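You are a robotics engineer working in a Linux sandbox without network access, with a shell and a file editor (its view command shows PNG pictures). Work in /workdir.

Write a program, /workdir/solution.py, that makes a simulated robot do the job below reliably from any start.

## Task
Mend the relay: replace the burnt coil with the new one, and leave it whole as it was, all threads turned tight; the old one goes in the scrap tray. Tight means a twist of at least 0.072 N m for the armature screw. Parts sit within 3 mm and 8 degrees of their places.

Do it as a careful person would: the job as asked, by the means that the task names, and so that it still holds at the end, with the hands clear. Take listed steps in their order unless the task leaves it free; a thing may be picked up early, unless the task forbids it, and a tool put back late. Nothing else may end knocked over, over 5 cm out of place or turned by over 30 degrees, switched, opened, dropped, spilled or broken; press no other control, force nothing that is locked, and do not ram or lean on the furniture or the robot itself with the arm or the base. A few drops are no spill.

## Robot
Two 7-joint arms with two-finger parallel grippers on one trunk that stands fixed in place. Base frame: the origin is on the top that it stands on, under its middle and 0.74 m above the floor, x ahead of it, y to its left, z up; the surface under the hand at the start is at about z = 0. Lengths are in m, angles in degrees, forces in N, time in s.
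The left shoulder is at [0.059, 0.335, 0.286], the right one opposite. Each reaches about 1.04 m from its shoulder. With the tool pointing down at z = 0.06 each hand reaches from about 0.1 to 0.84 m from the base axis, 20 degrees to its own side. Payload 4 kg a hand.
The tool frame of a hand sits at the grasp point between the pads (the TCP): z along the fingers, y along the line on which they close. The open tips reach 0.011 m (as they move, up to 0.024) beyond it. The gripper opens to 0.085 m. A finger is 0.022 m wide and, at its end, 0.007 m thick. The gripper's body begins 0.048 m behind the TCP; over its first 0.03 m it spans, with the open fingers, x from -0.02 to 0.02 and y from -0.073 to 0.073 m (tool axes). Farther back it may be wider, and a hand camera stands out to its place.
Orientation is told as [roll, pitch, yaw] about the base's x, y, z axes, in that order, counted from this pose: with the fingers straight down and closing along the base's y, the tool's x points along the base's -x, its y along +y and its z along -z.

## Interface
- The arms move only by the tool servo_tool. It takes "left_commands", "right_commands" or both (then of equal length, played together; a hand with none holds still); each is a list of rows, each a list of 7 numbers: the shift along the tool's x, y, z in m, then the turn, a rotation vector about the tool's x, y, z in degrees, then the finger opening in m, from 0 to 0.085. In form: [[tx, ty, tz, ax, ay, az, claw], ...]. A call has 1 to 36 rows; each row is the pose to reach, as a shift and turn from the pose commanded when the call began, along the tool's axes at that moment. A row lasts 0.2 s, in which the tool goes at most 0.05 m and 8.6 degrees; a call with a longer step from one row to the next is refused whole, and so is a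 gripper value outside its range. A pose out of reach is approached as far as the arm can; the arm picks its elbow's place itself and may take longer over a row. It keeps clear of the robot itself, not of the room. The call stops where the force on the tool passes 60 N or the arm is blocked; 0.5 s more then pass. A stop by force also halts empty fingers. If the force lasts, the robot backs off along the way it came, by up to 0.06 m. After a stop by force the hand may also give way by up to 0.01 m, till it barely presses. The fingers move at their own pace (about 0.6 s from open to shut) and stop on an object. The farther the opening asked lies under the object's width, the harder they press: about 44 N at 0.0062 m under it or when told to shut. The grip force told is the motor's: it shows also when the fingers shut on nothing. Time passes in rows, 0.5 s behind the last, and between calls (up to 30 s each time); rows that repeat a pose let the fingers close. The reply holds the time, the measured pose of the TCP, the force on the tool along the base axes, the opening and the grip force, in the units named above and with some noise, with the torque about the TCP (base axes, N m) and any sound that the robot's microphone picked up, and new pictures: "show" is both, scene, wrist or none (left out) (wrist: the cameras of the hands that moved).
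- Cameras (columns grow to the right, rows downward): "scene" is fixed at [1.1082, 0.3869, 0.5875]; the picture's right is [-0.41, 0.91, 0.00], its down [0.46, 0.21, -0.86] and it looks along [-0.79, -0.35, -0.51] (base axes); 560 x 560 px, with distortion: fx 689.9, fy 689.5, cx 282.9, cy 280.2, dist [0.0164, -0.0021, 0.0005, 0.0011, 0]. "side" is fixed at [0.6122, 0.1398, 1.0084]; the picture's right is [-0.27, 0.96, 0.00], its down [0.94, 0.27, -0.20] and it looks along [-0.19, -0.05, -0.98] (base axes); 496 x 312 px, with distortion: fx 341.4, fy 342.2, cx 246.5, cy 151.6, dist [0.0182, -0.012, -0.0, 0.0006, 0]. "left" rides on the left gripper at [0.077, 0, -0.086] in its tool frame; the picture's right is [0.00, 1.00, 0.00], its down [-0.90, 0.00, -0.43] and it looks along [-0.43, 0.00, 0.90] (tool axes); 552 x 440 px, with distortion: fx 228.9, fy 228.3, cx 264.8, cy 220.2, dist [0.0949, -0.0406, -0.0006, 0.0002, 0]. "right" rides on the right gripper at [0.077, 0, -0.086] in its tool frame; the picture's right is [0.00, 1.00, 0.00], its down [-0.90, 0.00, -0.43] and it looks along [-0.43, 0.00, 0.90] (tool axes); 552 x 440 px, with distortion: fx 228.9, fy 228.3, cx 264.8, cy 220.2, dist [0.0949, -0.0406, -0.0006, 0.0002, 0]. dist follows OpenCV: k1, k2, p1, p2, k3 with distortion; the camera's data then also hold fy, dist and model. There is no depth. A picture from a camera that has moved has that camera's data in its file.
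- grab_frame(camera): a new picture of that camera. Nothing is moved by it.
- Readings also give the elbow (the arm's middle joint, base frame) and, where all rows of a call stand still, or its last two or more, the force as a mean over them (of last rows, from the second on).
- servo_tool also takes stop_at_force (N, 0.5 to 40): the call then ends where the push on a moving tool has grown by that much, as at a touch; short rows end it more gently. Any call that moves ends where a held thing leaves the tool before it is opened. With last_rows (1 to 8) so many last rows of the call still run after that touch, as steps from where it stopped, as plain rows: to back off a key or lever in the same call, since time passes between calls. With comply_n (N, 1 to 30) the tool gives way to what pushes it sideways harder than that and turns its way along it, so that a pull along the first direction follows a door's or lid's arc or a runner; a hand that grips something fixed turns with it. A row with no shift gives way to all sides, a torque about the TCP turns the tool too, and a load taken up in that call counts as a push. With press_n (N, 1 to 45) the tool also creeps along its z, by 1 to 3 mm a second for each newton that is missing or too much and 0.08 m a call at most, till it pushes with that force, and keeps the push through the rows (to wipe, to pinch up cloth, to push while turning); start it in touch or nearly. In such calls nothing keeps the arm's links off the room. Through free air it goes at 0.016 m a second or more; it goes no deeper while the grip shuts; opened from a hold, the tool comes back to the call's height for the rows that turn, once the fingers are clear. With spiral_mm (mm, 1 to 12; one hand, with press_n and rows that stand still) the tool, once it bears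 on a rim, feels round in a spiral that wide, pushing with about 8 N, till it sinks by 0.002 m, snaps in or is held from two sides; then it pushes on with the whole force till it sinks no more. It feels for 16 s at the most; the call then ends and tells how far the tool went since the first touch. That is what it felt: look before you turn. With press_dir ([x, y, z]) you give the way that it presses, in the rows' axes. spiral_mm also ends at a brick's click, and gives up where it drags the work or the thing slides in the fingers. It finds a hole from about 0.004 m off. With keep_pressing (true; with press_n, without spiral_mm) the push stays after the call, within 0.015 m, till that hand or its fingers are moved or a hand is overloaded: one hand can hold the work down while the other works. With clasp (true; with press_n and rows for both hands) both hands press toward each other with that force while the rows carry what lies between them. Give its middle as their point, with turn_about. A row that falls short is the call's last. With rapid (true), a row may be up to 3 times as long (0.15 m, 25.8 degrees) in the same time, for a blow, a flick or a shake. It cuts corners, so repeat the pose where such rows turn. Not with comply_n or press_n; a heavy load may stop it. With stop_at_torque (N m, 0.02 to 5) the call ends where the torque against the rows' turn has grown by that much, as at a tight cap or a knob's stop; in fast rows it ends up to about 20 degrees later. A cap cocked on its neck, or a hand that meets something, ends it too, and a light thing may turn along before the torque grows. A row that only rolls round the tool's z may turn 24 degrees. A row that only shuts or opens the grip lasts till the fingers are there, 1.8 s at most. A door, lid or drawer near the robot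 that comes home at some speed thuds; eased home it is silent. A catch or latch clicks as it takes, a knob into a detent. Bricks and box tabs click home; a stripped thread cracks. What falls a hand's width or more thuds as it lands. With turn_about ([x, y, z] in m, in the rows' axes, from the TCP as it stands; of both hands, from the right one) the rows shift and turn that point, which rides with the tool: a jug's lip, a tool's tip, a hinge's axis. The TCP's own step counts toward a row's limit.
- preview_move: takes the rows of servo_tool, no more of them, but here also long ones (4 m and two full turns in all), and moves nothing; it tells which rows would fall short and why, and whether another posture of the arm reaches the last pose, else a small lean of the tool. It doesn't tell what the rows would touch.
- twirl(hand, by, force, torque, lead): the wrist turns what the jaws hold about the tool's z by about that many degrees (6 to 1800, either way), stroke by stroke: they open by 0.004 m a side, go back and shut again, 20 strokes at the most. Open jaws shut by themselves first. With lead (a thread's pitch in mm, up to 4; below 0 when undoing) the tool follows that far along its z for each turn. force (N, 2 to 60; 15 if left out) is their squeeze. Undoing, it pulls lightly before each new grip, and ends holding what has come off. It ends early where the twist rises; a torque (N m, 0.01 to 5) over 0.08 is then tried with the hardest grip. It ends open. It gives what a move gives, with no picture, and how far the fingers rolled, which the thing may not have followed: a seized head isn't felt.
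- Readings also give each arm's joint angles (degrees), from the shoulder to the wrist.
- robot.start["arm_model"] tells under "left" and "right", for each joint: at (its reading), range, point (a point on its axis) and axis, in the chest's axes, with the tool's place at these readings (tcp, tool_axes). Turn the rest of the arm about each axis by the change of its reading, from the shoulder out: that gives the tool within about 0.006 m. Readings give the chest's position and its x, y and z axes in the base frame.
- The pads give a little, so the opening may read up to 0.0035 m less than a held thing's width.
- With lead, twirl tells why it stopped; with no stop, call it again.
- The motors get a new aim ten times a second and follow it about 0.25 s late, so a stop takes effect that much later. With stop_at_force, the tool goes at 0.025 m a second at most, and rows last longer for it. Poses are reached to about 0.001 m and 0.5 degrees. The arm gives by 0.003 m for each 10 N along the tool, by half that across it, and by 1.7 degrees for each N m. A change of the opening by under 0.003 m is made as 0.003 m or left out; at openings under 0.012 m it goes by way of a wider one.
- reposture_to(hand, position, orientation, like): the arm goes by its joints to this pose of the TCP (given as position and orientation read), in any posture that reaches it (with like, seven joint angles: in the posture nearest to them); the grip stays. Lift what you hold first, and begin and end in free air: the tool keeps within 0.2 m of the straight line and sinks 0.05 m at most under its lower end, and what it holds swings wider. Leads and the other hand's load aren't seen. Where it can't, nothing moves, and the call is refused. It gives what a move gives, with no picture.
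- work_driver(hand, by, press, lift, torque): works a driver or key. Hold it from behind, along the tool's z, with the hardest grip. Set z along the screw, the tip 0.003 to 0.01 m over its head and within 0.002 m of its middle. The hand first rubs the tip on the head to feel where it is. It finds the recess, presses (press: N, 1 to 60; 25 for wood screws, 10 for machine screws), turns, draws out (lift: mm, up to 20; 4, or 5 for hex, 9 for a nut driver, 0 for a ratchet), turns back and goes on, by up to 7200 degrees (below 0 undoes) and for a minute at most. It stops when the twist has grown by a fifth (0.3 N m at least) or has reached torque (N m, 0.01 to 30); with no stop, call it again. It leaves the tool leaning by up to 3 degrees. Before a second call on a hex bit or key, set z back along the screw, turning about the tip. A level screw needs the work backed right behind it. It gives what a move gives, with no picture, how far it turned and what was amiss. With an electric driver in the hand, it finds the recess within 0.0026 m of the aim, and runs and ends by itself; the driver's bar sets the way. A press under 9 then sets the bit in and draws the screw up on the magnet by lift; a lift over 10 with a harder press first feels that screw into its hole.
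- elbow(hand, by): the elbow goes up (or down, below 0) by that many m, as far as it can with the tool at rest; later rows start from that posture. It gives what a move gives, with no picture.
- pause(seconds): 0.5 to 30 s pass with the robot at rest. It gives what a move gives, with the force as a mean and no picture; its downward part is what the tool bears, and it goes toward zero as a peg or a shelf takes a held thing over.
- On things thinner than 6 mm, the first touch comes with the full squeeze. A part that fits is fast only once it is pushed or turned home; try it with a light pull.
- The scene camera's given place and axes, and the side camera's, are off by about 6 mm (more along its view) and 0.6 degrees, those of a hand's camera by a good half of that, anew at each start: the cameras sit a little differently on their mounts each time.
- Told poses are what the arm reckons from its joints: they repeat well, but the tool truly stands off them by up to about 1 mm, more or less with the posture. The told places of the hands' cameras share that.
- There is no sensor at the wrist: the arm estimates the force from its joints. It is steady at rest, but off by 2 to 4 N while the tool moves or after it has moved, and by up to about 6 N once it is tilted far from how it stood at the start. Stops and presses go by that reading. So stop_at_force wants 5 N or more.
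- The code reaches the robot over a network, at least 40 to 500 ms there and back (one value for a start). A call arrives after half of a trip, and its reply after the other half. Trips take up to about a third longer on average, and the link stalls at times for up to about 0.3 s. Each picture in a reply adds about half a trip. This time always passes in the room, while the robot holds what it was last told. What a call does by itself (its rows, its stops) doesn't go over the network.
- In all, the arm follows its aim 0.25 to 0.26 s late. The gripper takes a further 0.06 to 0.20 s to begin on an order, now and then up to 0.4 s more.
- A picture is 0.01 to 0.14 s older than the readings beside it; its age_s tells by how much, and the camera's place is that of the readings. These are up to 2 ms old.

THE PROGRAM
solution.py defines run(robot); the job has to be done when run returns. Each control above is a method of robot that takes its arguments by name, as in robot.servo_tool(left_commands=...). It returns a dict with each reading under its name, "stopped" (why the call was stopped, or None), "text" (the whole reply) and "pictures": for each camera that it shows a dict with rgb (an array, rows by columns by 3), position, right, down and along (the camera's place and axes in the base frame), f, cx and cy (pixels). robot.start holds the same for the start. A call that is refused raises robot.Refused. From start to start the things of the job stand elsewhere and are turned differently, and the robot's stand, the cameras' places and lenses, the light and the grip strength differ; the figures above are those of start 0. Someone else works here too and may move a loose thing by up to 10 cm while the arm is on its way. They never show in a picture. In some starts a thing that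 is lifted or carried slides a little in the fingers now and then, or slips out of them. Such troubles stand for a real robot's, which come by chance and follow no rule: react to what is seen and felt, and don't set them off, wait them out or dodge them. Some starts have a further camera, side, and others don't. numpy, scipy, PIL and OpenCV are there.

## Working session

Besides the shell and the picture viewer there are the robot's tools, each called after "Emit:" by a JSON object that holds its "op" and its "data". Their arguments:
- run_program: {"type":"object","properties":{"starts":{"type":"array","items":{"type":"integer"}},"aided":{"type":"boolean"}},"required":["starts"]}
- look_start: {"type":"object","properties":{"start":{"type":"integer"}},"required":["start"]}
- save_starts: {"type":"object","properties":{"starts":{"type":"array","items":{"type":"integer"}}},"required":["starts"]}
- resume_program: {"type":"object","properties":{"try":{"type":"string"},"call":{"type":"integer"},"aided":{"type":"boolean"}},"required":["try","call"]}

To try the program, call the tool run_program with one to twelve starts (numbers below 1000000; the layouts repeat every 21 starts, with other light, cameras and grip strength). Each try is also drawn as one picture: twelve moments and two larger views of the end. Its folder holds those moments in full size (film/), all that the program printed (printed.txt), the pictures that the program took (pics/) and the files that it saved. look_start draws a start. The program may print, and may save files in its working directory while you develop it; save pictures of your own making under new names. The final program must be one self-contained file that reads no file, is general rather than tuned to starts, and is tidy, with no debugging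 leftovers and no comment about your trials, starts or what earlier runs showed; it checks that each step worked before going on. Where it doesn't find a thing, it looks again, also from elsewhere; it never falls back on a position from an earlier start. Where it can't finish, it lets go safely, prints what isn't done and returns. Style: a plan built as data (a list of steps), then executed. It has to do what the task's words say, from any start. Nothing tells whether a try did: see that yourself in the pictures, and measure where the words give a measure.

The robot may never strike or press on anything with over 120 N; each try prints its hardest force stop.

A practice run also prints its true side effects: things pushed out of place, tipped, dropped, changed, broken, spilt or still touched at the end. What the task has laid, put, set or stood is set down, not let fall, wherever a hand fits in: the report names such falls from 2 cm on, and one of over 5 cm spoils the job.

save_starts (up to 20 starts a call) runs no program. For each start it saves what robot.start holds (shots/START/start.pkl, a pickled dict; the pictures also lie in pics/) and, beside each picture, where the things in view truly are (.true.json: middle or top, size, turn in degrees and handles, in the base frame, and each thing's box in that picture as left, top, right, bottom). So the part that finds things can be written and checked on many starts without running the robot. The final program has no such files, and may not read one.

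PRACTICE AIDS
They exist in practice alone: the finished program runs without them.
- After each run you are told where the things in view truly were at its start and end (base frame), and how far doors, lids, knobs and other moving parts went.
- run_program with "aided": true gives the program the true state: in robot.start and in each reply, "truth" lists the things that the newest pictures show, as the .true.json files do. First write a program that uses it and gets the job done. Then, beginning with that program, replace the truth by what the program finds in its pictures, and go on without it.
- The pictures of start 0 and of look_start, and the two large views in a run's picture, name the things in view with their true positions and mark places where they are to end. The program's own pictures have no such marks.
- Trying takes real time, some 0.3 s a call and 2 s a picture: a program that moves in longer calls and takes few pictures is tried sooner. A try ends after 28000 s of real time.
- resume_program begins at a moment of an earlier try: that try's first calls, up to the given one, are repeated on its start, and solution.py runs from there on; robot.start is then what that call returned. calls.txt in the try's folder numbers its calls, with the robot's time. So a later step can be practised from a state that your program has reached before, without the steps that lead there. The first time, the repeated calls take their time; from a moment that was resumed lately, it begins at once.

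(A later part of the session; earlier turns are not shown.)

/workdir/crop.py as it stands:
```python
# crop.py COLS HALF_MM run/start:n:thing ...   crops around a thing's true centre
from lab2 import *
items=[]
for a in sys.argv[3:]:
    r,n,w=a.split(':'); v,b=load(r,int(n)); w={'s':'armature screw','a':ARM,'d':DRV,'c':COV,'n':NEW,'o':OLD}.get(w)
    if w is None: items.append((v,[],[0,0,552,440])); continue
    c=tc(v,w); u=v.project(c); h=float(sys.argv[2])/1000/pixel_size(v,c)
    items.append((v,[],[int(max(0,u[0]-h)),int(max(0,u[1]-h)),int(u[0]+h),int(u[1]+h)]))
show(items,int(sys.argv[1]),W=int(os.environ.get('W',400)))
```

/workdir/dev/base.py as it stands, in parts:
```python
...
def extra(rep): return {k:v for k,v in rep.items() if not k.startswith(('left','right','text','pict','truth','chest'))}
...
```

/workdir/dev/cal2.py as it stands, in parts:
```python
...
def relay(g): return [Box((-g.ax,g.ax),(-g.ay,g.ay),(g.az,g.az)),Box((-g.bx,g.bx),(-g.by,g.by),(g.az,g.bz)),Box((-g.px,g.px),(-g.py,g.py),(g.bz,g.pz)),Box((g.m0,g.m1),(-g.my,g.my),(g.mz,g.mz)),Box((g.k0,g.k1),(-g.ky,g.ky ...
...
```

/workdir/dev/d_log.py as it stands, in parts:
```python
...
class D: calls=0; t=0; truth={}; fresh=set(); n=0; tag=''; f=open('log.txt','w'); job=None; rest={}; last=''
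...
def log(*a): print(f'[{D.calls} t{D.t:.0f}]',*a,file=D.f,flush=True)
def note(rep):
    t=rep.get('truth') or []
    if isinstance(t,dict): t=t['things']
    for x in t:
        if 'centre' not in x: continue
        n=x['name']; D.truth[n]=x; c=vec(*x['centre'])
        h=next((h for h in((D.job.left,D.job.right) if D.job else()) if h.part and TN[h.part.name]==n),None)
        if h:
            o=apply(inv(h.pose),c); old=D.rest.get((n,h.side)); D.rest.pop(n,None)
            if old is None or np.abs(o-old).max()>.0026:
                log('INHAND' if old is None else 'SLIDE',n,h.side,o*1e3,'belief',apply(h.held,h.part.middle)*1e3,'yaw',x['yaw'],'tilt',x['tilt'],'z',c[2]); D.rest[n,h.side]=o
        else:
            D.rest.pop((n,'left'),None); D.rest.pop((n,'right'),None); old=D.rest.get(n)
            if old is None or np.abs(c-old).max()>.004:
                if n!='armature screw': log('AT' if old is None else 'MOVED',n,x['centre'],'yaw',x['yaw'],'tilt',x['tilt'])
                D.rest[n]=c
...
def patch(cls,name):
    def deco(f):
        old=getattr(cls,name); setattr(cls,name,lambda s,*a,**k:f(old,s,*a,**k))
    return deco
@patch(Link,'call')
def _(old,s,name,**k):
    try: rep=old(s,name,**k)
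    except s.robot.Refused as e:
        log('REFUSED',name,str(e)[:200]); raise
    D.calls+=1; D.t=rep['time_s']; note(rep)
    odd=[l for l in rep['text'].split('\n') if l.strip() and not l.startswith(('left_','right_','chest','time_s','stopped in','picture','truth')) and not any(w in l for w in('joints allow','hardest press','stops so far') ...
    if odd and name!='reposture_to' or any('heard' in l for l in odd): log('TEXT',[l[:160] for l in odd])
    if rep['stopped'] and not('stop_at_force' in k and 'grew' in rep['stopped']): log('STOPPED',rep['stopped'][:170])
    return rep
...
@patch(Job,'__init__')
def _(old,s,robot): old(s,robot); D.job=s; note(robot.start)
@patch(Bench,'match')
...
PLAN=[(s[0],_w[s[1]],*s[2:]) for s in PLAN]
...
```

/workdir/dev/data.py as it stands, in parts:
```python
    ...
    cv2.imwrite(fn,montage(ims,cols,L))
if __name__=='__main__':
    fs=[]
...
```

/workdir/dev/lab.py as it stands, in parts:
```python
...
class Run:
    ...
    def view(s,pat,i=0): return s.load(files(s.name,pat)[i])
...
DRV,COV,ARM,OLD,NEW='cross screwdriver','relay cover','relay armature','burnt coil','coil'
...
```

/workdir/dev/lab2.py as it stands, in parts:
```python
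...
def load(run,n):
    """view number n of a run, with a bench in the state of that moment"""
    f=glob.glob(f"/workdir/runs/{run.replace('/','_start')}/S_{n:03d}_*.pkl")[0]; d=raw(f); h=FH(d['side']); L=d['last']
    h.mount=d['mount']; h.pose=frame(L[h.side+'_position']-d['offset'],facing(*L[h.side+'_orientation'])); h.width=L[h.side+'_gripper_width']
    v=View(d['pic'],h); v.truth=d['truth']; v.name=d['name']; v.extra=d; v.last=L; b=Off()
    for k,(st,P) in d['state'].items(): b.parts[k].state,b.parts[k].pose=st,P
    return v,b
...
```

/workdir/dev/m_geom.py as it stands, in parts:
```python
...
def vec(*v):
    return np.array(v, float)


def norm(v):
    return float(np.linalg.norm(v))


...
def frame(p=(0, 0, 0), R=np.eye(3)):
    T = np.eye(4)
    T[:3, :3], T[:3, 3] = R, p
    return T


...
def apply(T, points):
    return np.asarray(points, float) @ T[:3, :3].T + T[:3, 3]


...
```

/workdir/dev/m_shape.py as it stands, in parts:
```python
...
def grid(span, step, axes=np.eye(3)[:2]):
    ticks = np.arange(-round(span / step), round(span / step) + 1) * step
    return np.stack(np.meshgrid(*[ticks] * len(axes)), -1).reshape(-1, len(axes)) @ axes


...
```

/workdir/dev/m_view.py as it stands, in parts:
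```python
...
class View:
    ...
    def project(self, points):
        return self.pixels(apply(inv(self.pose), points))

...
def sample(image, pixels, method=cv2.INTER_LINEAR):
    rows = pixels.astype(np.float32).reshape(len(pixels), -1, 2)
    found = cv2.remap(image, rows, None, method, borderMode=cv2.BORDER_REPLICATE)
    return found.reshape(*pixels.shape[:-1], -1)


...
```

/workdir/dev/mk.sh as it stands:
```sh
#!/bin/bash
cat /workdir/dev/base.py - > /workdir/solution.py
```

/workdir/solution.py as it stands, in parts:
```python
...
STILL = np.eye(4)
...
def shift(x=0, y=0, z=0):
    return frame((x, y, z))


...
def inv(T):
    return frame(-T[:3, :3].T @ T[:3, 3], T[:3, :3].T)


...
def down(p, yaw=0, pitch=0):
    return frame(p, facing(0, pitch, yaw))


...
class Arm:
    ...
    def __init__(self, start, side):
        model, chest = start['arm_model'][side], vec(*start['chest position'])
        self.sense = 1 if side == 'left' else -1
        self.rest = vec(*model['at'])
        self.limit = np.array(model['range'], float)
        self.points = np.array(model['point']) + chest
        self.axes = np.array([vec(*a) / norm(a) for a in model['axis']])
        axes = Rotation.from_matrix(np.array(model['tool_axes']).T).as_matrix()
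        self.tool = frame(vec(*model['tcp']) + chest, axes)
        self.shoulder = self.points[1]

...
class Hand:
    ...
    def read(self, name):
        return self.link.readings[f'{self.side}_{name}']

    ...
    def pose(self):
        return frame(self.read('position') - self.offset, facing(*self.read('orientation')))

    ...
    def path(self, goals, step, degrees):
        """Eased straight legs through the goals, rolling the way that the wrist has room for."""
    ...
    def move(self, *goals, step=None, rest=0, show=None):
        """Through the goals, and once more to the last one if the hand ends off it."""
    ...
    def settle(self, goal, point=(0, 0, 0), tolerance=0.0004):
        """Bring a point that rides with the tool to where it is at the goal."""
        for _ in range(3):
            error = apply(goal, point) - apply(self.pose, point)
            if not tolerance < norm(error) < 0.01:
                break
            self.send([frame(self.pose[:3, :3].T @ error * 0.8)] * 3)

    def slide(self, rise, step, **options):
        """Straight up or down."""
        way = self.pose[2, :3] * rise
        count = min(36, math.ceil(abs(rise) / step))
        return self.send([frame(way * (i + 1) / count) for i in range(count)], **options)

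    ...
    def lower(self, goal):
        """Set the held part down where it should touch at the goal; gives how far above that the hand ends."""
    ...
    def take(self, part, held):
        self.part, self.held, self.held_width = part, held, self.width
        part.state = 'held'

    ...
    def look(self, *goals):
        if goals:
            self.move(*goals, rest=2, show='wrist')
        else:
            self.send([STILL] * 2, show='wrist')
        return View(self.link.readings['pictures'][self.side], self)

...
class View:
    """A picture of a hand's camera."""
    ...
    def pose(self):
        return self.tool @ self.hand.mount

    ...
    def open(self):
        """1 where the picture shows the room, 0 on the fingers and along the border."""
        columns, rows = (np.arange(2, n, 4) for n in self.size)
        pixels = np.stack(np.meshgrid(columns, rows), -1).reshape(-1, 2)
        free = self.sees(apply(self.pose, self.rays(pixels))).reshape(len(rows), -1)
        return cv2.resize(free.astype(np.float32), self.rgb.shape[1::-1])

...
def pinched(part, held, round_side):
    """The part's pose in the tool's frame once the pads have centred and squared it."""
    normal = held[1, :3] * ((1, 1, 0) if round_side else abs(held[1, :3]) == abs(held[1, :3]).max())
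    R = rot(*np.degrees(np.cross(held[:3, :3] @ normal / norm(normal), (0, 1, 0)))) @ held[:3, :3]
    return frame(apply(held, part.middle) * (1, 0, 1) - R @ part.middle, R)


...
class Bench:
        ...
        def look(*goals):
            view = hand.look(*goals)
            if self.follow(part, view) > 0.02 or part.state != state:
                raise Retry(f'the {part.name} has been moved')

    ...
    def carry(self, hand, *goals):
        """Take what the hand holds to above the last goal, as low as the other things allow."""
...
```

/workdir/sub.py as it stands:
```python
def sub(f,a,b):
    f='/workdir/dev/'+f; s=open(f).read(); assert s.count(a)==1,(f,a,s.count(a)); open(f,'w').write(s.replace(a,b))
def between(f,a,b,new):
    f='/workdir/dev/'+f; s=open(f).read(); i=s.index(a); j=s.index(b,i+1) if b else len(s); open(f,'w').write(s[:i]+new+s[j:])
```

```bash
cd /workdir && python - <<'E'
from sub import *
sub('d_log.py','''    try: rep=old(s,name,**k)
''','''    if D.job: pickle.dump((D.calls,snapshot(D.job)),D.states); D.states.flush()
    try: rep=old(s,name,**k)
''')
sub('d_log.py','''@patch(Link,'call')''','''D.states=open('states.pkl','wb')
def snapshot(j):
    return dict(parts={k:(p.state,p.pose) for k,p in j.parts.items()},job={k:v for k,v in vars(j).items() if isinstance(v,(int,float,np.ndarray,type(None),np.floating))},
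        hands={h.side:dict({k:v for k,v in vars(h).items() if k not in('link','arm')},part=h.part and h.part.name) for h in(j.left,j.right)},index=D.index)
D.index=0
@patch(Link,'call')''')
sub('d_log.py','''D.job=s; note(robot.start)''','''D.job=s; note(robot.start); pickle.dump({k:robot.start[k] for k in('arm_model','chest position')},open('model.pkl','wb'))''')
sub('d_log.py','''log('AT' if old is None''','''log('AT' if old is None''')
sub('d_log.py','''            if old is None or np.abs(c-old).max()>.004:
                if n!='armature screw': log(''','''            if n=='armature screw':
                if (x['tilt']>3)!=D.leaning: log('SCREW',x['centre'],'tilt',x['tilt']); D.leaning=x['tilt']>3
            elif old is None or np.abs(c-old).max()>.004:
                log(''')
sub('d_log.py',"last=''","last=''; leaning=False")
E
cat > mkx <<'E'
#!/usr/bin/env python
# mkx RUN/START CALL|vVIEW script.py : solution.py that resumes with the state of that moment; script defines go(job)
import sys,pickle,base64,glob,os,subprocess,zlib
r,at,script=sys.argv[1:4]; d='/workdir/runs/'+r.replace('/','_start'); src=os.environ.get('FROM',r); sd='/workdir/runs/'+src.replace('/','_start')
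model=pickle.load(open(sd+'/model.pkl' if os.path.exists(sd+'/model.pkl') else f"/workdir/shots/{r.split('/')[1]}/start.pkl",'rb')); model={k:model[k] for k in('arm_model','chest position')}
if at[0]=='v':
    hands={}
    for f in sorted(glob.glob(d+'/S_*.pkl'))[:int(at[1:])]:
        v=pickle.load(open(f,'rb')); hands[v['side']]=dict(mount=v['mount'],offset=v['offset'],part=v['part'],held=v['held'])
    st=dict(parts=v['state'],hands=hands,job={})
else:
    f=open(d+'/states.pkl','rb')
    while True:
        n,st=pickle.load(f)
        if n>=int(at): break
ov=[pickle.load(open(f,'rb')) for f in sorted(glob.glob(sd+'/S_*_survey.pkl'))[:3]]
blob=base64.b64encode(zlib.compress(pickle.dumps((model,st,[(o['pic'],o['last']) for o in ov])))).decode()
subprocess.run(['./mk','d_log.py'])
open('/workdir/solution.py','a').write(f"\nBLOB='{blob}'\n"+open('/workdir/dev/d_resume.py').read()+open('/workdir/dev/'+script).read())
E
chmod +x mkx
cat > dev/d_resume.py <<'E'
import base64,zlib
def restore(robot):
    model,st,ov=pickle.loads(zlib.decompress(base64.b64decode(BLOB)))
    pic=dict(position=[0,0,0],right=[1,0,0],down=[0,1,0],along=[0,0,1])
    class R:
        start=dict(robot.start,**model,pictures=dict(left=pic,right=pic)); Refused=robot.Refused
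        def __getattr__(s,k): return getattr(robot,k)
    j=REAL_JOB(R()); vars(j).update(st['job'])
    for k,(a,b) in st['parts'].items(): j.parts[k].state,j.parts[k].pose=a,b
    for k,h in st['hands'].items(): vars(getattr(j,k)).update(h,part=h['part'] and j.parts[h['part']])
    now=j.link.readings
    for p,last in ov:
        j.link.readings=last; j.overviews.append(View(dict(p,rgb=cv2.imdecode(p['rgb'],1)),j.left))
    j.link.readings=now
    return j
REAL_JOB,real_run=Job,run
def carry_on(job,index):
    """the rest of the plan with this job"""
    global Job,PLAN
    class J(REAL_JOB):
        def __new__(c,robot): return job
    Job=J; PLAN=PLAN[index:]; real_run(job.link.robot)
def run(robot):
    job=restore(robot); go(job); print('calls',D.calls,'time',D.t)
E
cat > dev/x_screw.py <<'E'
def go(j):
    L,A=j.left,j.armature; L.opening,L.room=0,.045
    L.take(A,pinched(A,inv(down((.4,0,0)))@STILL,False))
    L.held=HELD
    def sc(tag):
        v=L.look(); t=D.truth['armature screw']; a=D.truth['relay armature']; log('SC',tag,v.name,t['centre'],'tilt',t['tilt'],t['foot_top_z'],'arm',a['centre'],a['yaw']); return t['tilt']
    seat=j.seat(A); j.carry(L,seat@inv(L.held)); sc('over')
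    for dx,dy in ((0,0),(0,-.7),(.7,-.7),(0,-1.4),(-.7,-.7),(0,0),(0,.5),(1.2,-.7),(0,-2),(-1.2,-.7),(0,1)):
        g=shift(dx/1e3,dy/1e3)@seat@inv(L.held); L.move(shift(z=.013)@g,rest=1); L.settle(shift(z=.013)@g,tolerance=.0002); sc(f'hover {dx} {dy}')
        for h in (.005,.003):
            L.slide(g[2,3]+h-L.pose[2,3],.001); sc(f'  at {h}')
        L.lower(g); tilt=sc('  down')
        for h in ((.003,.006,.013) if tilt>3 else (.013,)):
            L.slide(g[2,3]+h-L.pose[2,3],.001); tilt=sc(f'  up {h}')
        if tilt>20: break
E
./py - <<'E'
from lab2 import *
v,b=load('025/21',56); print('HELD=np.array(',v.extra['held'].tolist(),')',file=open('dev/x_screw.py','a'))
E
./mkx 025/21 v55 x_screw.py
```

```text
1765 solution.py
```

Emit:
{"op": "resume_program", "data": {"try": "025_start21", "call": 304, "aided": true}}

```text
start 21: the program ran to its end; ended at 1036 s after 184 calls; force stops 0; side effects: relay armature is still touched; picture: runs/027_start21/film.png
truly, at the start (base frame, m): coil middle [0.709, 0.009, 0.029], turned -149.0 degrees; relay armature middle [0.452, 0.07, 0.084], turned 180.0 degrees; armature screw middle [0.425, 0.07, 0.077], turned 180.0 degrees; relay cover middle [0.45, 0.07, 0.06], turned 180.0 degrees; burnt coil middle [0.456, 0.07, 0.053], turned 180.0 degrees; scrap tray top [0.221, -0.025, 0.004], turned 161.0 degrees; leaflet middle [0.414, -0.254, 0.133], turned -177.0 degrees; scrap tray middle [0.221, -0.025, 0.015], turned 161.0 degrees; cross screwdriver middle [0.232, 0.132, 0.015], turned 0.0 degrees
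truly, at the end (base frame, m): coil middle [0.456, 0.07, 0.053], turned -179.0 degrees; relay armature middle [0.451, 0.071, 0.097], turned -180.0 degrees; armature screw middle [0.428, 0.069, 0.091], turned -94.0 degrees; relay cover middle [0.62, 0.27, 0.036], turned 180.0 degrees; burnt coil middle [0.235, -0.03, 0.025], turned 161.0 degrees; scrap tray top [0.221, -0.025, 0.004], turned 161.0 degrees; cross screwdriver middle [0.233, 0.132, 0.015], turned 0.0 degrees; scrap tray middle [0.221, -0.025, 0.015], turned 161.0 degrees; kitting board middle [0.726, 0.061, 0.008], turned 160.0 degrees; leaflet middle [0.414, -0.254, 0.133], turned -177.0 degrees
calls 184 time 1035.9
```

```bash
cd /workdir && grep "SC " runs/027_start21/log.txt | sed 's/^[^]]*] SC//; s/_sc//; s/0\.0*//g' | cut -c1-110 | awk '{printf "%s%s", $0, (NR%2?" | ":"\n")}'
```

```text
 over 004 [423, 71, 107] tilt 0 [1, 113] arm [451, 7, 113] -18 |  hover 0 0 005 [422, 71, 91] tilt 0 [85, 98] arm [45, 7, 97] -18
   at 5 006 [425, 7, 82] tilt 0 [76, 89] arm [451, 7, 88] -18 |    at 3 007 [425, 7, 82] tilt 0 [76, 89] arm [452, 7, 87] -18
   down 008 [425, 7, 82] tilt 0 [76, 89] arm [451, 7, 85] -18 |    up 13 009 [425, 7, 89] tilt 2 [82, 96] arm [451, 7, 96] -18
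 hover 0 -7 010 [425, 7, 89] tilt 2 [82, 96] arm [451, 7, 96] 18 |    at 5 011 [425, 7, 82] tilt 0 [76, 89] arm [451, 7, 88] 18
   at 3 012 [425, 7, 82] tilt 0 [76, 89] arm [451, 7, 86] 18 |    down 013 [425, 7, 82] tilt 0 [76, 89] arm [451, 7, 85] 18
   up 13 014 [425, 7, 88] tilt 3 [81, 95] arm [451, 7, 95] 18 |  hover 7 -7 015 [426, 69, 89] tilt 3 [82, 95] arm [452, 7, 96] -18
   at 5 016 [429, 67, 83] tilt 2 [77, 9] arm [452, 7, 9] -18 |    at 3 017 [43, 67, 83] tilt 2 [77, 9] arm [452, 69, 89] -18
   down 018 [43, 67, 84] tilt 2 [77, 9] arm [452, 69, 9] -18 |    up 13 019 [429, 67, 9] tilt 2 [84, 97] arm [452, 7, 97] -18
 hover 0 -1.4 020 [428, 66, 9] tilt 2 [83, 97] arm [451, 69, 96] -18 |    at 5 021 [428, 66, 84] tilt 2 [77, 9] arm [451, 69, 9] -18
   at 3 022 [429, 66, 83] tilt 2 [77, 9] arm [451, 68, 89] -18 |    down 023 [429, 66, 84] tilt 2 [77, 9] arm [452, 69, 9] 18
   up 13 024 [429, 67, 9] tilt 2 [83, 96] arm [451, 69, 96] 18 |  hover -7 -7 025 [428, 67, 9] tilt 2 [84, 97] arm [45, 69, 97] -18
   at 5 026 [428, 67, 84] tilt 2 [77, 9] arm [451, 69, 9] -18 |    at 3 027 [429, 67, 83] tilt 2 [77, 9] arm [451, 69, 9] -18
   down 028 [428, 67, 84] tilt 2 [77, 9] arm [451, 7, 9] -18 |    up 13 029 [428, 67, 9] tilt 2 [83, 96] arm [451, 7, 96] -18
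 hover 0 0 030 [428, 68, 91] tilt 2 [85, 98] arm [451, 71, 97] -18 |    at 5 031 [429, 68, 83] tilt 2 [77, 9] arm [451, 7, 89] -18
   at 3 032 [429, 68, 83] tilt 2 [77, 9] arm [451, 7, 89] -18 |    down 033 [429, 68, 84] tilt 2 [77, 9] arm [451, 7, 9] -18
   up 13 034 [428, 68, 9] tilt 2 [84, 97] arm [451, 7, 96] -18 |  hover 0 5 035 [429, 69, 9] tilt 2 [84, 97] arm [451, 71, 97] 18
   at 5 036 [429, 69, 83] tilt 2 [77, 9] arm [452, 71, 9] 18 |    at 3 037 [429, 69, 83] tilt 2 [77, 9] arm [452, 71, 89] 18
   down 038 [428, 69, 84] tilt 2 [77, 9] arm [451, 71, 9] 18 |    up 13 039 [428, 69, 9] tilt 2 [83, 96] arm [451, 71, 96] 18
 hover 1.2 -7 040 [429, 68, 91] tilt 2 [84, 98] arm [452, 7, 97] -18 |    at 5 041 [43, 67, 83] tilt 2 [77, 9] arm [452, 69, 9] -18
   at 3 042 [43, 67, 83] tilt 2 [77, 9] arm [452, 69, 89] -18 |    down 043 [43, 67, 84] tilt 2 [77, 9] arm [452, 69, 9] -18
   up 13 044 [43, 68, 9] tilt 2 [83, 97] arm [452, 7, 96] -18 |  hover 0 -2 045 [429, 66, 91] tilt 2 [85, 98] arm [452, 68, 97] -18
   at 5 046 [429, 66, 84] tilt 2 [77, 9] arm [451, 68, 9] -18 |    at 3 047 [429, 66, 83] tilt 2 [77, 9] arm [452, 68, 89] -18
   down 048 [429, 66, 84] tilt 2 [77, 9] arm [452, 68, 9] -18 |    up 13 049 [429, 66, 9] tilt 2 [84, 97] arm [452, 68, 96] -18
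 hover -1.2 -7 050 [427, 68, 91] tilt 2 [84, 97] arm [449, 7, 97] -18 |    at 5 051 [427, 67, 84] tilt 2 [77, 9] arm [45, 7, 9] -18
   at 3 052 [428, 67, 83] tilt 2 [77, 9] arm [45, 69, 89] -18 |    down 053 [428, 67, 84] tilt 2 [77, 9] arm [45, 7, 9] -18
   up 13 054 [427, 67, 9] tilt 2 [83, 97] arm [45, 7, 96] -18 |  hover 0 1 055 [429, 69, 91] tilt 2 [84, 97] arm [452, 71, 97] -18
   at 5 056 [429, 69, 83] tilt 2 [77, 9] arm [451, 71, 89] -18 |    at 3 057 [429, 69, 83] tilt 2 [77, 9] arm [451, 71, 89] -18
   down 058 [429, 69, 84] tilt 2 [77, 9] arm [451, 71, 89] -18 |    up 13 059 [428, 69, 91] tilt 2 [84, 97] arm [451, 71, 96] -18
```

```bash
cd /workdir && W=380 ./py crop.py 4 22 027/21:5:s 027/21:6:s 027/21:8:s 027/21:9:s 027/21:15:s 027/21:16:s 027/21:18:s 027/21:19:s; grep "SC " runs/027_start21/log.txt | sed -n '1,4p;10,16p' | cut -c1-140; ./py - <<'E'
from lab2 import *
v,b=load('027/21',16); print(v.truth['armature screw']); print(v.truth[ARM])
E
```

```text
[2 t783] SC over 004_sc [0.423, 0.071, 0.107] tilt 0 [0.1, 0.113] arm [0.451, 0.07, 0.113] -180.0
[7 t789] SC hover 0 0 005_sc [0.422, 0.071, 0.091] tilt 0 [0.085, 0.098] arm [0.45, 0.07, 0.097] -180.0
[9 t792] SC   at 0.005 006_sc [0.425, 0.07, 0.082] tilt 0 [0.076, 0.089] arm [0.451, 0.07, 0.088] -180.0
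[11 t794] SC   at 0.003 007_sc [0.425, 0.07, 0.082] tilt 0 [0.076, 0.089] arm [0.452, 0.07, 0.087] -180.0
[29 t820] SC   down 013_sc [0.425, 0.07, 0.082] tilt 0 [0.076, 0.089] arm [0.451, 0.07, 0.085] 180.0
[31 t824] SC   up 0.013 014_sc [0.425, 0.07, 0.088] tilt 3 [0.081, 0.095] arm [0.451, 0.07, 0.095] 180.0
[36 t830] SC hover 0.7 -0.7 015_sc [0.426, 0.069, 0.089] tilt 3 [0.082, 0.095] arm [0.452, 0.07, 0.096] -180.0
[38 t833] SC   at 0.005 016_sc [0.429, 0.067, 0.083] tilt 2 [0.077, 0.09] arm [0.452, 0.07, 0.09] -180.0
[40 t836] SC   at 0.003 017_sc [0.43, 0.067, 0.083] tilt 2 [0.077, 0.09] arm [0.452, 0.069, 0.089] -180.0
[46 t844] SC   down 018_sc [0.43, 0.067, 0.084] tilt 2 [0.077, 0.09] arm [0.452, 0.069, 0.09] -180.0
[48 t847] SC   up 0.013 019_sc [0.429, 0.067, 0.09] tilt 2 [0.084, 0.097] arm [0.452, 0.07, 0.097] -180.0
{'name': 'armature screw', 'centre': [0.429, 0.067, 0.083], 'size': [0.009, 0.009, 0.013], 'yaw': -94.0, 'tilt': 2, 'foot_top_z': [0.077, 0.09]}
{'name': 'relay armature', 'centre': [0.452, 0.07, 0.09], 'size': [0.07, 0.022, 0.013], 'yaw': -180.0, 'tilt': 1, 'foot_top_z': [0.083, 0.097]}
```

View /workdir/m.png

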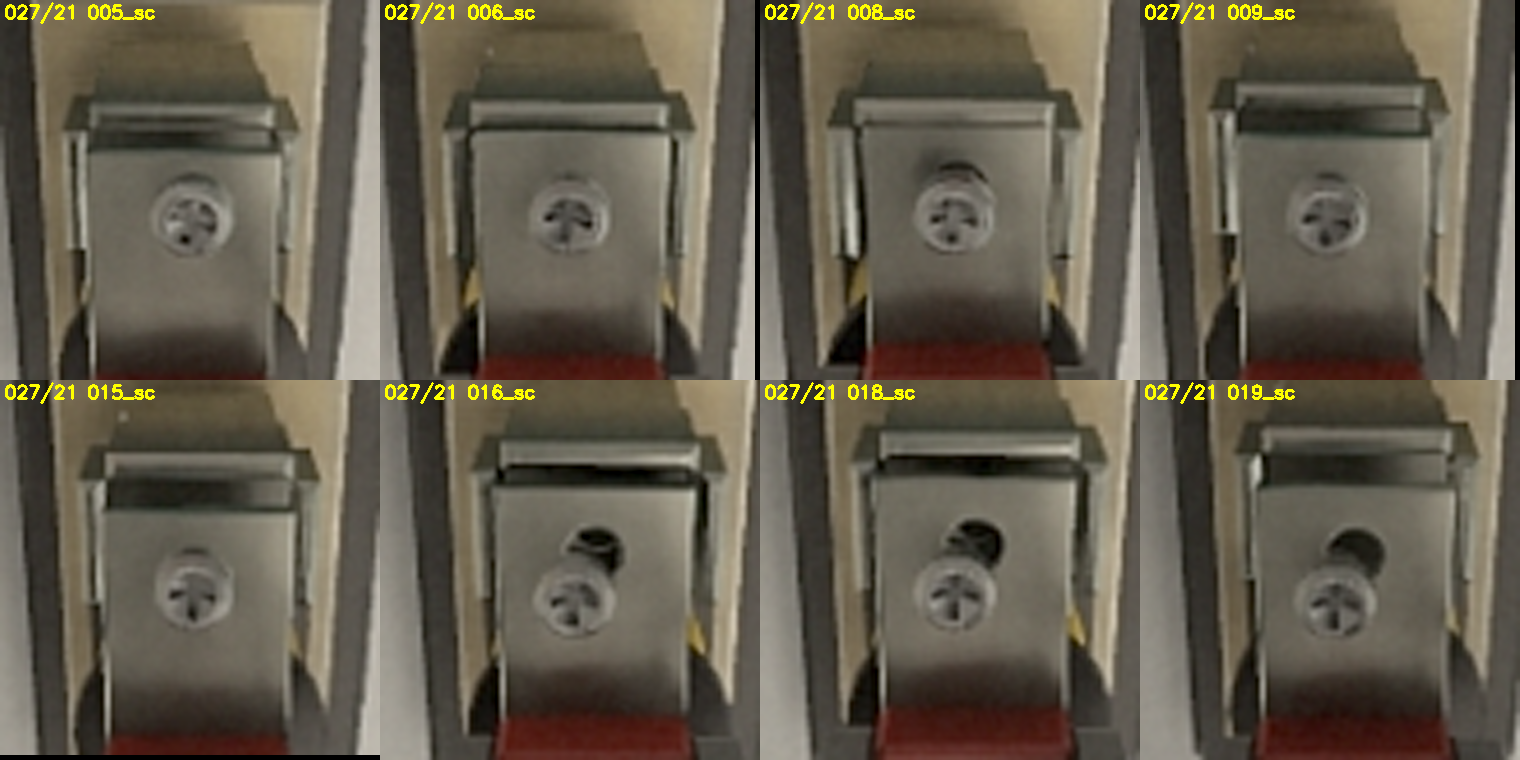

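```bash
cd /workdir && W=300 ./py crop.py 5 10 025/21:40:s 025/21:41:s 025/21:56:s 025/29:40:s 025/29:41:s 025/31:40:s 025/31:41:s 025/32:40:s 025/32:41:s 025/32:56:s 025/34:45:s 025/34:46:s 024/2:40:s 024/2:41:s 024/2:56:s
```

```text
(no output)
```

View /workdir/m.png

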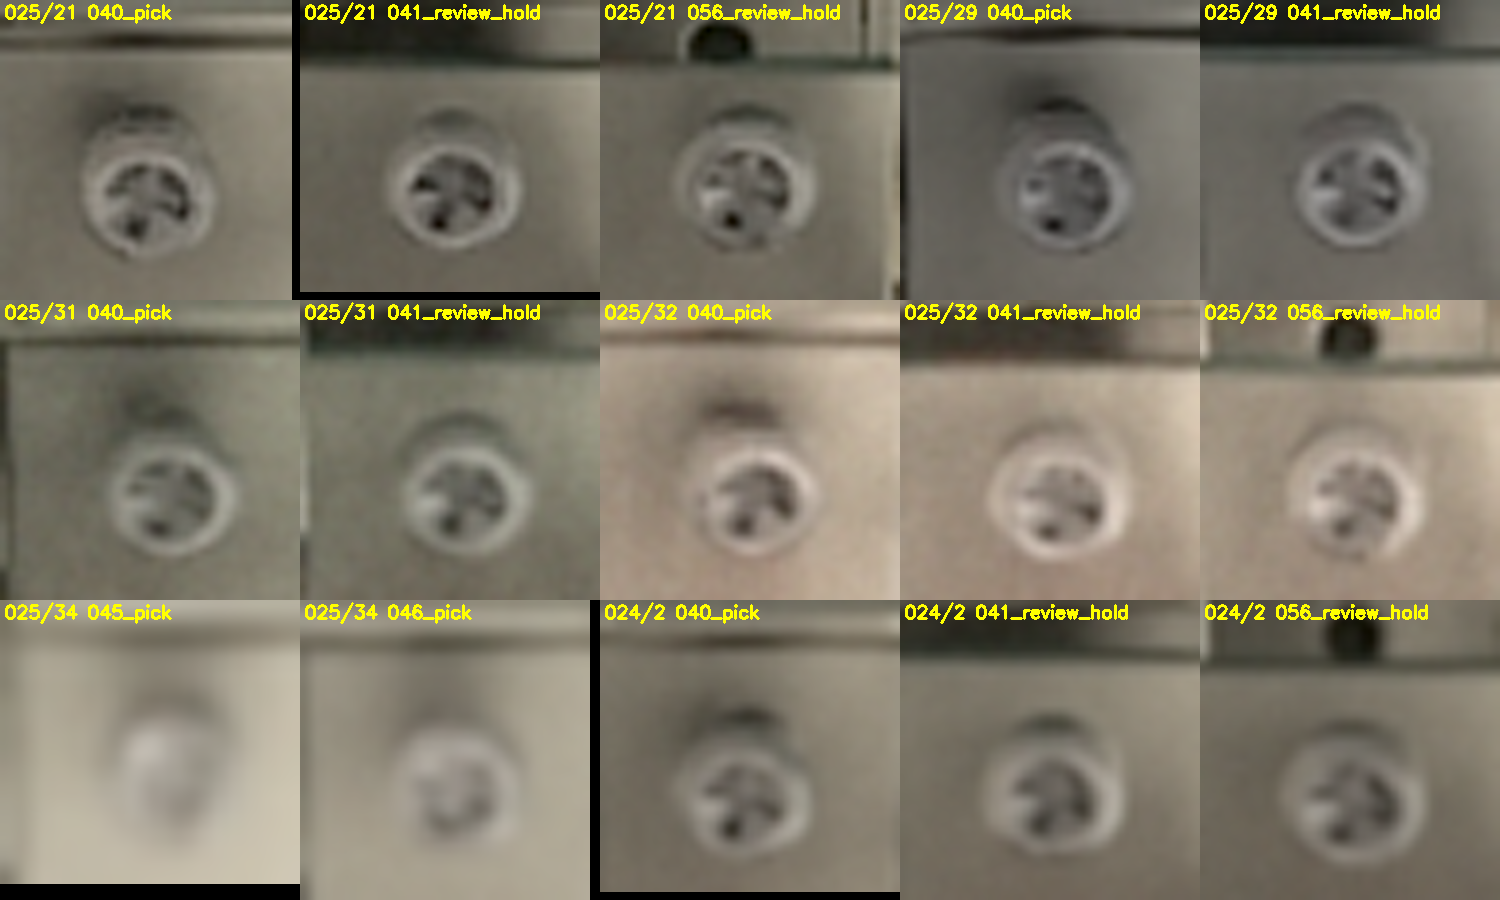

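```bash
cd /workdir && cat >> dev/m_find.py <<'E'


def screw_head(view, near):
    """How clearly the screw's head shows, a bright ring round its recess, and where, on the level of a point near it."""
    offsets = grid(0.01, 0.0001).reshape(201, 201, 3)
    patch = sample(view.soft.mean(2), view.project(near + offsets), cv2.INTER_CUBIC)[..., 0]
    radius = np.linalg.norm(offsets[60:-60, 60:-60], axis=2)
    ring = np.interp(radius, (0.0024, 0.0034), (0, 1)).astype(np.float32)
    scores = cv2.matchTemplate(patch, ring, cv2.TM_CCOEFF_NORMED, mask=(radius < 0.004).astype(np.float32))
    return scores.max(), near + offsets[40:-40, 40:-40].reshape(-1, 3)[scores.argmax()]
E
cat > t5.py <<'E'
from lab2 import *
def rep(r,n):
    v,b=load(r,n); t=v.truth['armature screw']; c=vec(*t['centre']); top=c+(0,0,.0064); s,p=screw_head(v,top)
    hole=apply(b.relay.pose,(-.025,0,0))
    return f"{v.name:24s} {s:.2f} vs truth {((p-top)*1e3)[:2].round(1)} vs hole {((p-hole)*1e3)[:2].round(1)} tool {(apply(inv(v.tool),p)*1e3).round(1)} hand {((v.tool[:3,3]-hole)*1e3).round(1)} tilt {t['tilt']}"
if __name__=='__main__':
  for r,ns in(('025/21',(40,41,55,56,57)),('025/29',(40,41)),('025/31',(40,41)),('025/32',(40,41,55,56,57)),('025/34',(47,48,63)),('024/2',(40,41,56)),('027/21',range(4,20))):
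    for n in ns: print(rep(r,n))
E
./py t5.py
```

```text
025/21 040_pick          0.69 vs truth [ 0.7 -0.2] vs hole [ 0.7 -0.2] tool [33.5  0.3 14. ] hand [ 34.2  -0.5 102.4] tilt 0
025/21 041_review_hold   0.77 vs truth [ 0.6 -0.2] vs hole [ 0.6 -0.2] tool [34.1  0.4 18.4] hand [ 34.8  -0.6 114.8] tilt 0
025/21 055_pick          0.65 vs truth [-6.  -1.2] vs hole [-80.  139.8] tool [39.6  0.2 12.2] hand [-40.4 139.5  25.7] tilt 0
025/21 056_review_hold   0.50 vs truth [4.2 4.8] vs hole [2.2 6.8] tool [29.4  6.5 18.1] hand [ 31.6   0.4 131.6] tilt 0
025/21 057_release       0.54 vs truth [ 5.7 -2.5] vs hole [ 6.7 -4.5] tool [ 25.2  -4.6 104.3] hand [ 31.7   0.2 192.8] tilt 50
025/29 040_pick          0.61 vs truth [0.6 0.6] vs hole [1.2 0.3] tool [33.5  0.4 13.8] hand [ 34.7  -0.2 102.5] tilt 0
025/29 041_review_hold   0.58 vs truth [0.  0.3] vs hole [0.6 0. ] tool [33.6 -0.  18.1] hand [ 34.1  -0.1 114.8] tilt 0
025/31 040_pick          0.70 vs truth [0.4 0.9] vs hole [0.8 0.4] tool [33.4 -0.1 15.1] hand [ 34.2   0.6 102.4] tilt 0
025/31 041_review_hold   0.66 vs truth [0.6 0.6] vs hole [1.  0.1] tool [32.8 -0.2 19.9] hand [ 33.8   0.4 114.2] tilt 0
025/32 040_pick          0.70 vs truth [0.7 0.1] vs hole [1.  0.5] tool [33.2  0.9 14.6] hand [ 34.2  -0.4 102.5] tilt 0
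025/32 041_review_hold   0.75 vs truth [0.7 0.3] vs hole [1.  0.7] tool [33.   0.6 19.3] hand [ 34.    0.1 114.2] tilt 0
025/32 055_pick          0.75 vs truth [0.2 0.1] vs hole [-132.5  120.5] tool [33.3  0.7 12.8] hand [-99.2 120.   25.8] tilt 0
025/32 056_review_hold   0.62 vs truth [0.5 0. ] vs hole [-0.2  0.4] tool [33.1  0.2 18.2] hand [ 32.9   0.1 130.1] tilt 0
025/32 057_release       0.72 vs truth [ 0.8 -0.3] vs hole [1.1 0.1] tool [ 32.1   0.2 104. ] hand [ 33.4  -0.1 191.9] tilt 0
025/34 047_pick          0.60 vs truth [0.7 0.6] vs hole [0.9 0.2] tool [32.3  0.2 15.6] hand [ 33.2   0.  102.7] tilt 0
025/34 048_review_hold   0.59 vs truth [0.3 0.4] vs hole [0.5 0. ] tool [32.3 -0.2 20. ] hand [ 32.8   0.2 114.1] tilt 0
025/34 063_review_hold   0.61 vs truth [0.3 0.8] vs hole [0.5 0.4] tool [31.7  0.3 19.5] hand [ 32.1   0.1 129.8] tilt 0
024/2 040_pick           0.63 vs truth [ 1.  -0.8] vs hole [ 0.9 -0.7] tool [33.2 -0.1 14.6] hand [ 34.1  -0.3 102. ] tilt 0
024/2 041_review_hold    0.75 vs truth [ 0.6 -0.3] vs hole [ 0.5 -0.2] tool [33.3 -0.  19.3] hand [ 33.8   0.1 113.7] tilt 0
024/2 056_review_hold    0.70 vs truth [0.9 0.2] vs hole [0.8 0.3] tool [32.4  0.4 20.1] hand [ 33.2  -0.1 131.5] tilt 0
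027/21 004_sc            0.51 vs truth [4.9 5.2] vs hole [2.9 6.2] tool [29.3  6.6 17.9] hand [ 32.2  -0.3 131.4] tilt 0
027/21 005_sc            0.55 vs truth [5.6 5.2] vs hole [2.6 6.2] tool [28.8  6.5 18.6] hand [ 31.4  -0.2 116.1] tilt 0
027/21 006_sc            0.68 vs truth [ 0.6 -0.2] vs hole [ 0.6 -0.2] tool [31.5 -0.2 19. ] hand [ 32.1   0.1 107.5] tilt 0
027/21 007_sc            0.66 vs truth [ 0.5 -0.4] vs hole [ 0.5 -0.4] tool [32.  -0.3 17.5] hand [ 32.5  -0.  106.1] tilt 0
027/21 008_sc            0.62 vs truth [ 0.6 -0.2] vs hole [ 0.6 -0.2] tool [31.9 -0.5 16.3] hand [ 32.5   0.4 104.8] tilt 0
027/21 009_sc            0.71 vs truth [ 0.8 -0.2] vs hole [ 0.8 -0.2] tool [31.6 -0.4 20.4] hand [ 32.4   0.3 115.9] tilt 2
027/21 010_sc            0.67 vs truth [ 0.6 -0.4] vs hole [ 0.6 -0.4] tool [31.7 -0.4 20.1] hand [ 32.3  -0.1 115.6] tilt 2
027/21 011_sc            0.63 vs truth [ 0.8 -0.1] vs hole [ 0.8 -0.1] tool [31.5 -0.1 19.6] hand [ 32.3  -0.1 108.1] tilt 0
027/21 012_sc            0.60 vs truth [-5.7 -0.7] vs hole [-5.7 -0.7] tool [38.2 -1.  17.3] hand [ 32.5   0.1 105.8] tilt 0
027/21 013_sc            0.60 vs truth [-5.9 -1.2] vs hole [-5.9 -1.2] tool [38.3 -1.1 16.5] hand [ 32.4  -0.3 104.9] tilt 0
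027/21 014_sc            0.65 vs truth [ 0.7 -0.5] vs hole [ 0.7 -0.5] tool [31.5 -0.5 20.7] hand [ 32.2  -0.1 115.2] tilt 3
027/21 015_sc            0.65 vs truth [0.5 0.1] vs hole [ 1.5 -0.9] tool [31.7 -0.5 20.3] hand [ 33.2  -0.1 115.7] tilt 3
027/21 016_sc            0.80 vs truth [-5.3  2.6] vs hole [-1.3 -0.4] tool [34.3  0.4 20. ] hand [ 33.1  -0.4 109.3] tilt 2
027/21 017_sc            0.80 vs truth [-5.6  2.4] vs hole [-0.6 -0.6] tool [34.2  0.3 19.4] hand [ 33.7  -0.6 108.7] tilt 2
027/21 018_sc            0.80 vs truth [-6.   2.6] vs hole [-1.  -0.4] tool [34.3  0.3 18.4] hand [ 33.4  -0.4 108.8] tilt 2
027/21 019_sc            0.83 vs truth [-5.3  2.6] vs hole [-1.3 -0.4] tool [34.4  0.2 19.4] hand [ 33.1  -0.3 115.8] tilt 2
```

```bash
cd /workdir && python - <<'E'
from sub import *
between('m_find.py','def screw_head',None,'''def plan_view(view, point, span):
    """The picture round a point as it would look from straight above, in steps of 0.1 mm."""
    offsets = grid(span, 0.0001)
    return sample(view.soft.mean(2), view.project(point + offsets).reshape(round(math.sqrt(len(offsets))), -1, 2))[..., 0]


def screw_head(view, near, model):
    """How well the screw's head, of which a plan view is given, shows on the level of a point near it, and where."""
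    disc = np.linalg.norm(grid(0.0045, 0.0001), axis=1).reshape(model.shape) < 0.0045
    scores = cv2.matchTemplate(plan_view(view, near, 0.0105), model, cv2.TM_CCOEFF_NORMED, mask=disc.astype(np.float32))
    return scores.max(), near + grid(0.006, 0.0001)[scores.argmax()]
''')
E
cat > t5.py <<'E'
from lab2 import *
def ref(r,n):
    v,b=load(r,n); return plan_view(v,apply(b.relay.pose,(-.025,0,.0885)),.0045)
def rep(r,n,M):
    v,b=load(r,n); t=v.truth['armature screw']; c=vec(*t['centre']); top=c+(0,0,.006); s,p=screw_head(v,top,M)
    hole=apply(b.relay.pose,(-.025,0,0))
    return f"{v.name:24s} {s:.2f} vs truth {((p-top)*1e3)[:2].round(1)} vs hole {((p-hole)*1e3)[:2].round(1)} tool {(apply(inv(v.tool),p)*1e3).round(1)} hand {((v.tool[:3,3]-hole)*1e3).round(1)} tilt {t['tilt']}"
if __name__=='__main__':
  for r,ns in(('025/21',(40,41,55,56,57)),('025/29',(40,41)),('025/32',(40,41,55,56,57)),('025/34',(47,48,62,63,64)),('024/2',(40,41,56,57)),('027/21',(0,4,5,6,8,9,12,15,16,19))):
    if ns[0]: M=ref(r,ns[0])
    else: M=ref('025/21',40)
    for n in ns[1:]: print(rep(r,n,M))
E
./py t5.py
```

```text
025/21 041_review_hold   0.91 vs truth [0.1 0. ] vs hole [ 0.1 -0. ] tool [34.6  0.6 18.8] hand [ 34.8  -0.6 114.8] tilt 0
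025/21 055_pick          0.76 vs truth [-0.1  0.1] vs hole [-74.1 141.1] tool [33.7  1.5 12.6] hand [-40.4 139.5  25.7] tilt 0
025/21 056_review_hold   0.80 vs truth [-0.7 -0.3] vs hole [-2.7  1.7] tool [34.3  1.4 18.5] hand [ 31.6   0.4 131.6] tilt 0
025/21 057_release       0.45 vs truth [-5.6  1. ] vs hole [-4.6 -1. ] tool [ 36.5  -1.1 104.6] hand [ 31.7   0.2 192.8] tilt 50
025/29 041_review_hold   0.86 vs truth [-0.9 -0.1] vs hole [-0.3 -0.4] tool [34.5 -0.4 18.5] hand [ 34.1  -0.1 114.8] tilt 0
025/32 041_review_hold   0.87 vs truth [ 0.3 -0.1] vs hole [0.6 0.3] tool [33.4  0.2 19.7] hand [ 34.    0.1 114.2] tilt 0
025/32 055_pick          0.76 vs truth [-0.2 -0.3] vs hole [-132.9  120.1] tool [33.7  0.3 13.2] hand [-99.2 120.   25.8] tilt 0
025/32 056_review_hold   0.81 vs truth [ 0.  -0.5] vs hole [-0.7 -0.1] tool [33.6 -0.3 18.6] hand [ 32.9   0.1 130.1] tilt 0
025/32 057_release       0.64 vs truth [ 0.2 -0.6] vs hole [ 0.5 -0.2] tool [ 32.7  -0.1 104.4] hand [ 33.4  -0.1 191.9] tilt 0
025/34 048_review_hold   0.82 vs truth [0.3 0.2] vs hole [ 0.5 -0.2] tool [32.3 -0.4 20.4] hand [ 32.8   0.2 114.1] tilt 0
025/34 062_pick          0.70 vs truth [0.5 0.6] vs hole [-132.3  200.2] tool [32.1  0.5 13.2] hand [-100.2  199.6   25.1] tilt 0
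025/34 063_review_hold   0.87 vs truth [0.3 0.8] vs hole [0.5 0.4] tool [31.7  0.3 19.9] hand [ 32.1   0.1 129.8] tilt 0
025/34 064_release       0.39 vs truth [ 0.7 -0.3] vs hole [ 0.9 -0.7] tool [ 31.6  -0.9 105.2] hand [ 32.3   0.3 192.1] tilt 0
024/2 041_review_hold    0.88 vs truth [0.4 0.5] vs hole [0.3 0.6] tool [33.5  0.8 19.7] hand [ 33.8   0.1 113.7] tilt 0
024/2 056_review_hold    0.86 vs truth [0.7 0.9] vs hole [0.6 1. ] tool [32.6  1.1 20.5] hand [ 33.2  -0.1 131.5] tilt 0
024/2 057_release        0.74 vs truth [0.6 0.6] vs hole [0.5 0.7] tool [ 31.5   0.6 106. ] hand [ 32.4   0.3 192.8] tilt 0
027/21 004_sc            0.80 vs truth [-0.1  0. ] vs hole [-2.1  1. ] tool [34.3  1.4 18.3] hand [ 32.2  -0.3 131.4] tilt 0
027/21 005_sc            0.80 vs truth [0.4 0.2] vs hole [-2.6  1.2] tool [34.   1.5 19. ] hand [ 31.4  -0.2 116.1] tilt 0
027/21 006_sc            0.82 vs truth [0.2 0.1] vs hole [0.2 0.1] tool [31.9  0.1 19.4] hand [ 32.1   0.1 107.5] tilt 0
027/21 008_sc            0.70 vs truth [0.3 0.3] vs hole [0.3 0.3] tool [32.2 -0.  16.7] hand [ 32.5   0.4 104.8] tilt 0
027/21 009_sc            0.72 vs truth [0.4 0. ] vs hole [ 0.4 -0. ] tool [32.  -0.2 20.8] hand [ 32.4   0.3 115.9] tilt 2
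027/21 012_sc            0.62 vs truth [0.3 0.4] vs hole [0.3 0.4] tool [32.2  0.2 17.7] hand [ 32.5   0.1 105.8] tilt 0
027/21 015_sc            0.64 vs truth [0.  0.6] vs hole [ 1.  -0.4] tool [32.2  0.  20.7] hand [ 33.2  -0.1 115.7] tilt 3
027/21 016_sc            0.68 vs truth [0.7 0.6] vs hole [ 4.7 -2.4] tool [28.3 -1.7 20.4] hand [ 33.1  -0.4 109.3] tilt 2
027/21 019_sc            0.69 vs truth [0.8 1. ] vs hole [ 4.8 -2. ] tool [28.3 -1.4 19.8] hand [ 33.1  -0.3 115.8] tilt 2
```

```bash
cd /workdir && cat > dev/x_screw.py <<'E'
def go(j):
    L,A=j.left,j.armature; L.opening,L.room=0,.045
    L.take(A,HELD); hole=apply(j.relay.pose,(-.025,0,0))
    def head(standing=False):
        v=L.look(); near=hole+(0,0,.0885) if standing else apply(A.pose,(-.033,0,.0058))
        s,p=screw_head(v,near,MODEL); return s,p,D.truth['armature screw']
    seat=j.seat(A); g=seat@inv(L.held); j.carry(L,g)
    for dx,dy in TRIALS:
        over=shift(z=.0095)@g; L.move(shift(z=.02)@g,over,step=.004,rest=1)
        for _ in range(3):
            s,p,t=head(); e=(hole+(dx/1e3,dy/1e3,0)-p)*(1,1,0)
            if norm(e)<.0003: break
            L.settle(frame(e)@L.pose,tolerance=.00015)
        at=L.pose; inp=apply(inv(A.pose),p)-(-.033,0,0); z=t['foot_top_z'][0]
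        L.slide(-.004,STEP); d=(L.pose-at)[:2,3]; s2,p2,t2=head(True)
        log('SC',(dx,dy),f'{s:.2f} off',(p-hole)[:2]*1e3,'in plate',inp[:2]*1e3,'tilt',t['tilt'],'foot',z,'drift',d*1e3,f'-> {s2:.2f}',(p2-hole)[:2]*1e3,'tilt',t2['tilt'],t2['foot_top_z'])
        if norm((p2-hole)[:2])>.003: break
        L.slide(.014,.002)
STEP=.001
TRIALS=[(0,0)]*4+[(r*a,r*b) for r in(.6,1.2,1.8) for a,b in((1,0),(-1,0),(0,1),(0,-1),(.7,-.7),(-.7,.7))]
E
./py - <<'E'
from t5 import *
v,b=load('025/21',56); open('dev/x_data.py','w').write(f"HELD=np.array({v.extra['held'].tolist()})\nMODEL=np.array({ref('025/21',40).round(2).tolist()},np.float32)\n")
E
cat dev/x_data.py dev/x_screw.py > dev/x_tmp.py; ./mkx 025/21 v55 x_tmp.py
```

```text
1778 solution.py
```

Emit:
{"op": "resume_program", "data": {"try": "025_start21", "call": 304, "aided": true}}

```text
start 21: the program ran to its end; ended at 830 s after 38 calls; force stops 0; side effects: relay armature is still touched; picture: runs/028_start21/film.png
truly, at the start (base frame, m): coil middle [0.709, 0.009, 0.029], turned -149.0 degrees; relay armature middle [0.452, 0.07, 0.084], turned 180.0 degrees; armature screw middle [0.425, 0.07, 0.077], turned 180.0 degrees; relay cover middle [0.45, 0.07, 0.06], turned 180.0 degrees; burnt coil middle [0.456, 0.07, 0.053], turned 180.0 degrees; scrap tray top [0.221, -0.025, 0.004], turned 161.0 degrees; leaflet middle [0.414, -0.254, 0.133], turned -177.0 degrees; scrap tray middle [0.221, -0.025, 0.015], turned 161.0 degrees; cross screwdriver middle [0.232, 0.132, 0.015], turned 0.0 degrees
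truly, at the end (base frame, m): coil middle [0.456, 0.07, 0.053], turned -179.0 degrees; relay armature middle [0.451, 0.07, 0.09], turned -180.0 degrees; armature screw middle [0.42, 0.068, 0.084], turned -104.0 degrees; relay cover middle [0.62, 0.27, 0.036], turned 180.0 degrees; burnt coil middle [0.235, -0.03, 0.025], turned 161.0 degrees; scrap tray top [0.221, -0.025, 0.004], turned 161.0 degrees; cross screwdriver middle [0.233, 0.132, 0.015], turned 0.0 degrees; scrap tray middle [0.221, -0.025, 0.015], turned 161.0 degrees; kitting board middle [0.726, 0.061, 0.008], turned 160.0 degrees; leaflet middle [0.414, -0.254, 0.133], turned -177.0 degrees
calls 38 time 829.6
```

```bash
cd /workdir && grep "SC " $(ls -d runs/0* | tail -1)/log.txt | sed 's/^[^]]*] SC//; s/  */ /g'
```

```text
 (0, 0) 0.82 off [0. 0.01] in plate [-1.49 1.51] tilt 0 foot 0.081 drift [-0.2 0.1] -> 0.85 [0.6 0. ] tilt 0 [0.078, 0.091]
 (0, 0) 0.85 off [ 0.1 -0.11] in plate [-1.11 1.39] tilt 0 foot 0.08 drift [0.3 0.4] -> 0.88 [1.1 0. ] tilt 0 [0.077, 0.09]
 (0, 0) 0.89 off [-0.2 -0.63] in plate [-0.6 0.2] tilt 0 foot 0.081 drift [-0.3 0. ] -> 0.75 [-4.9 -2.2] tilt 1 [0.077, 0.09]
```

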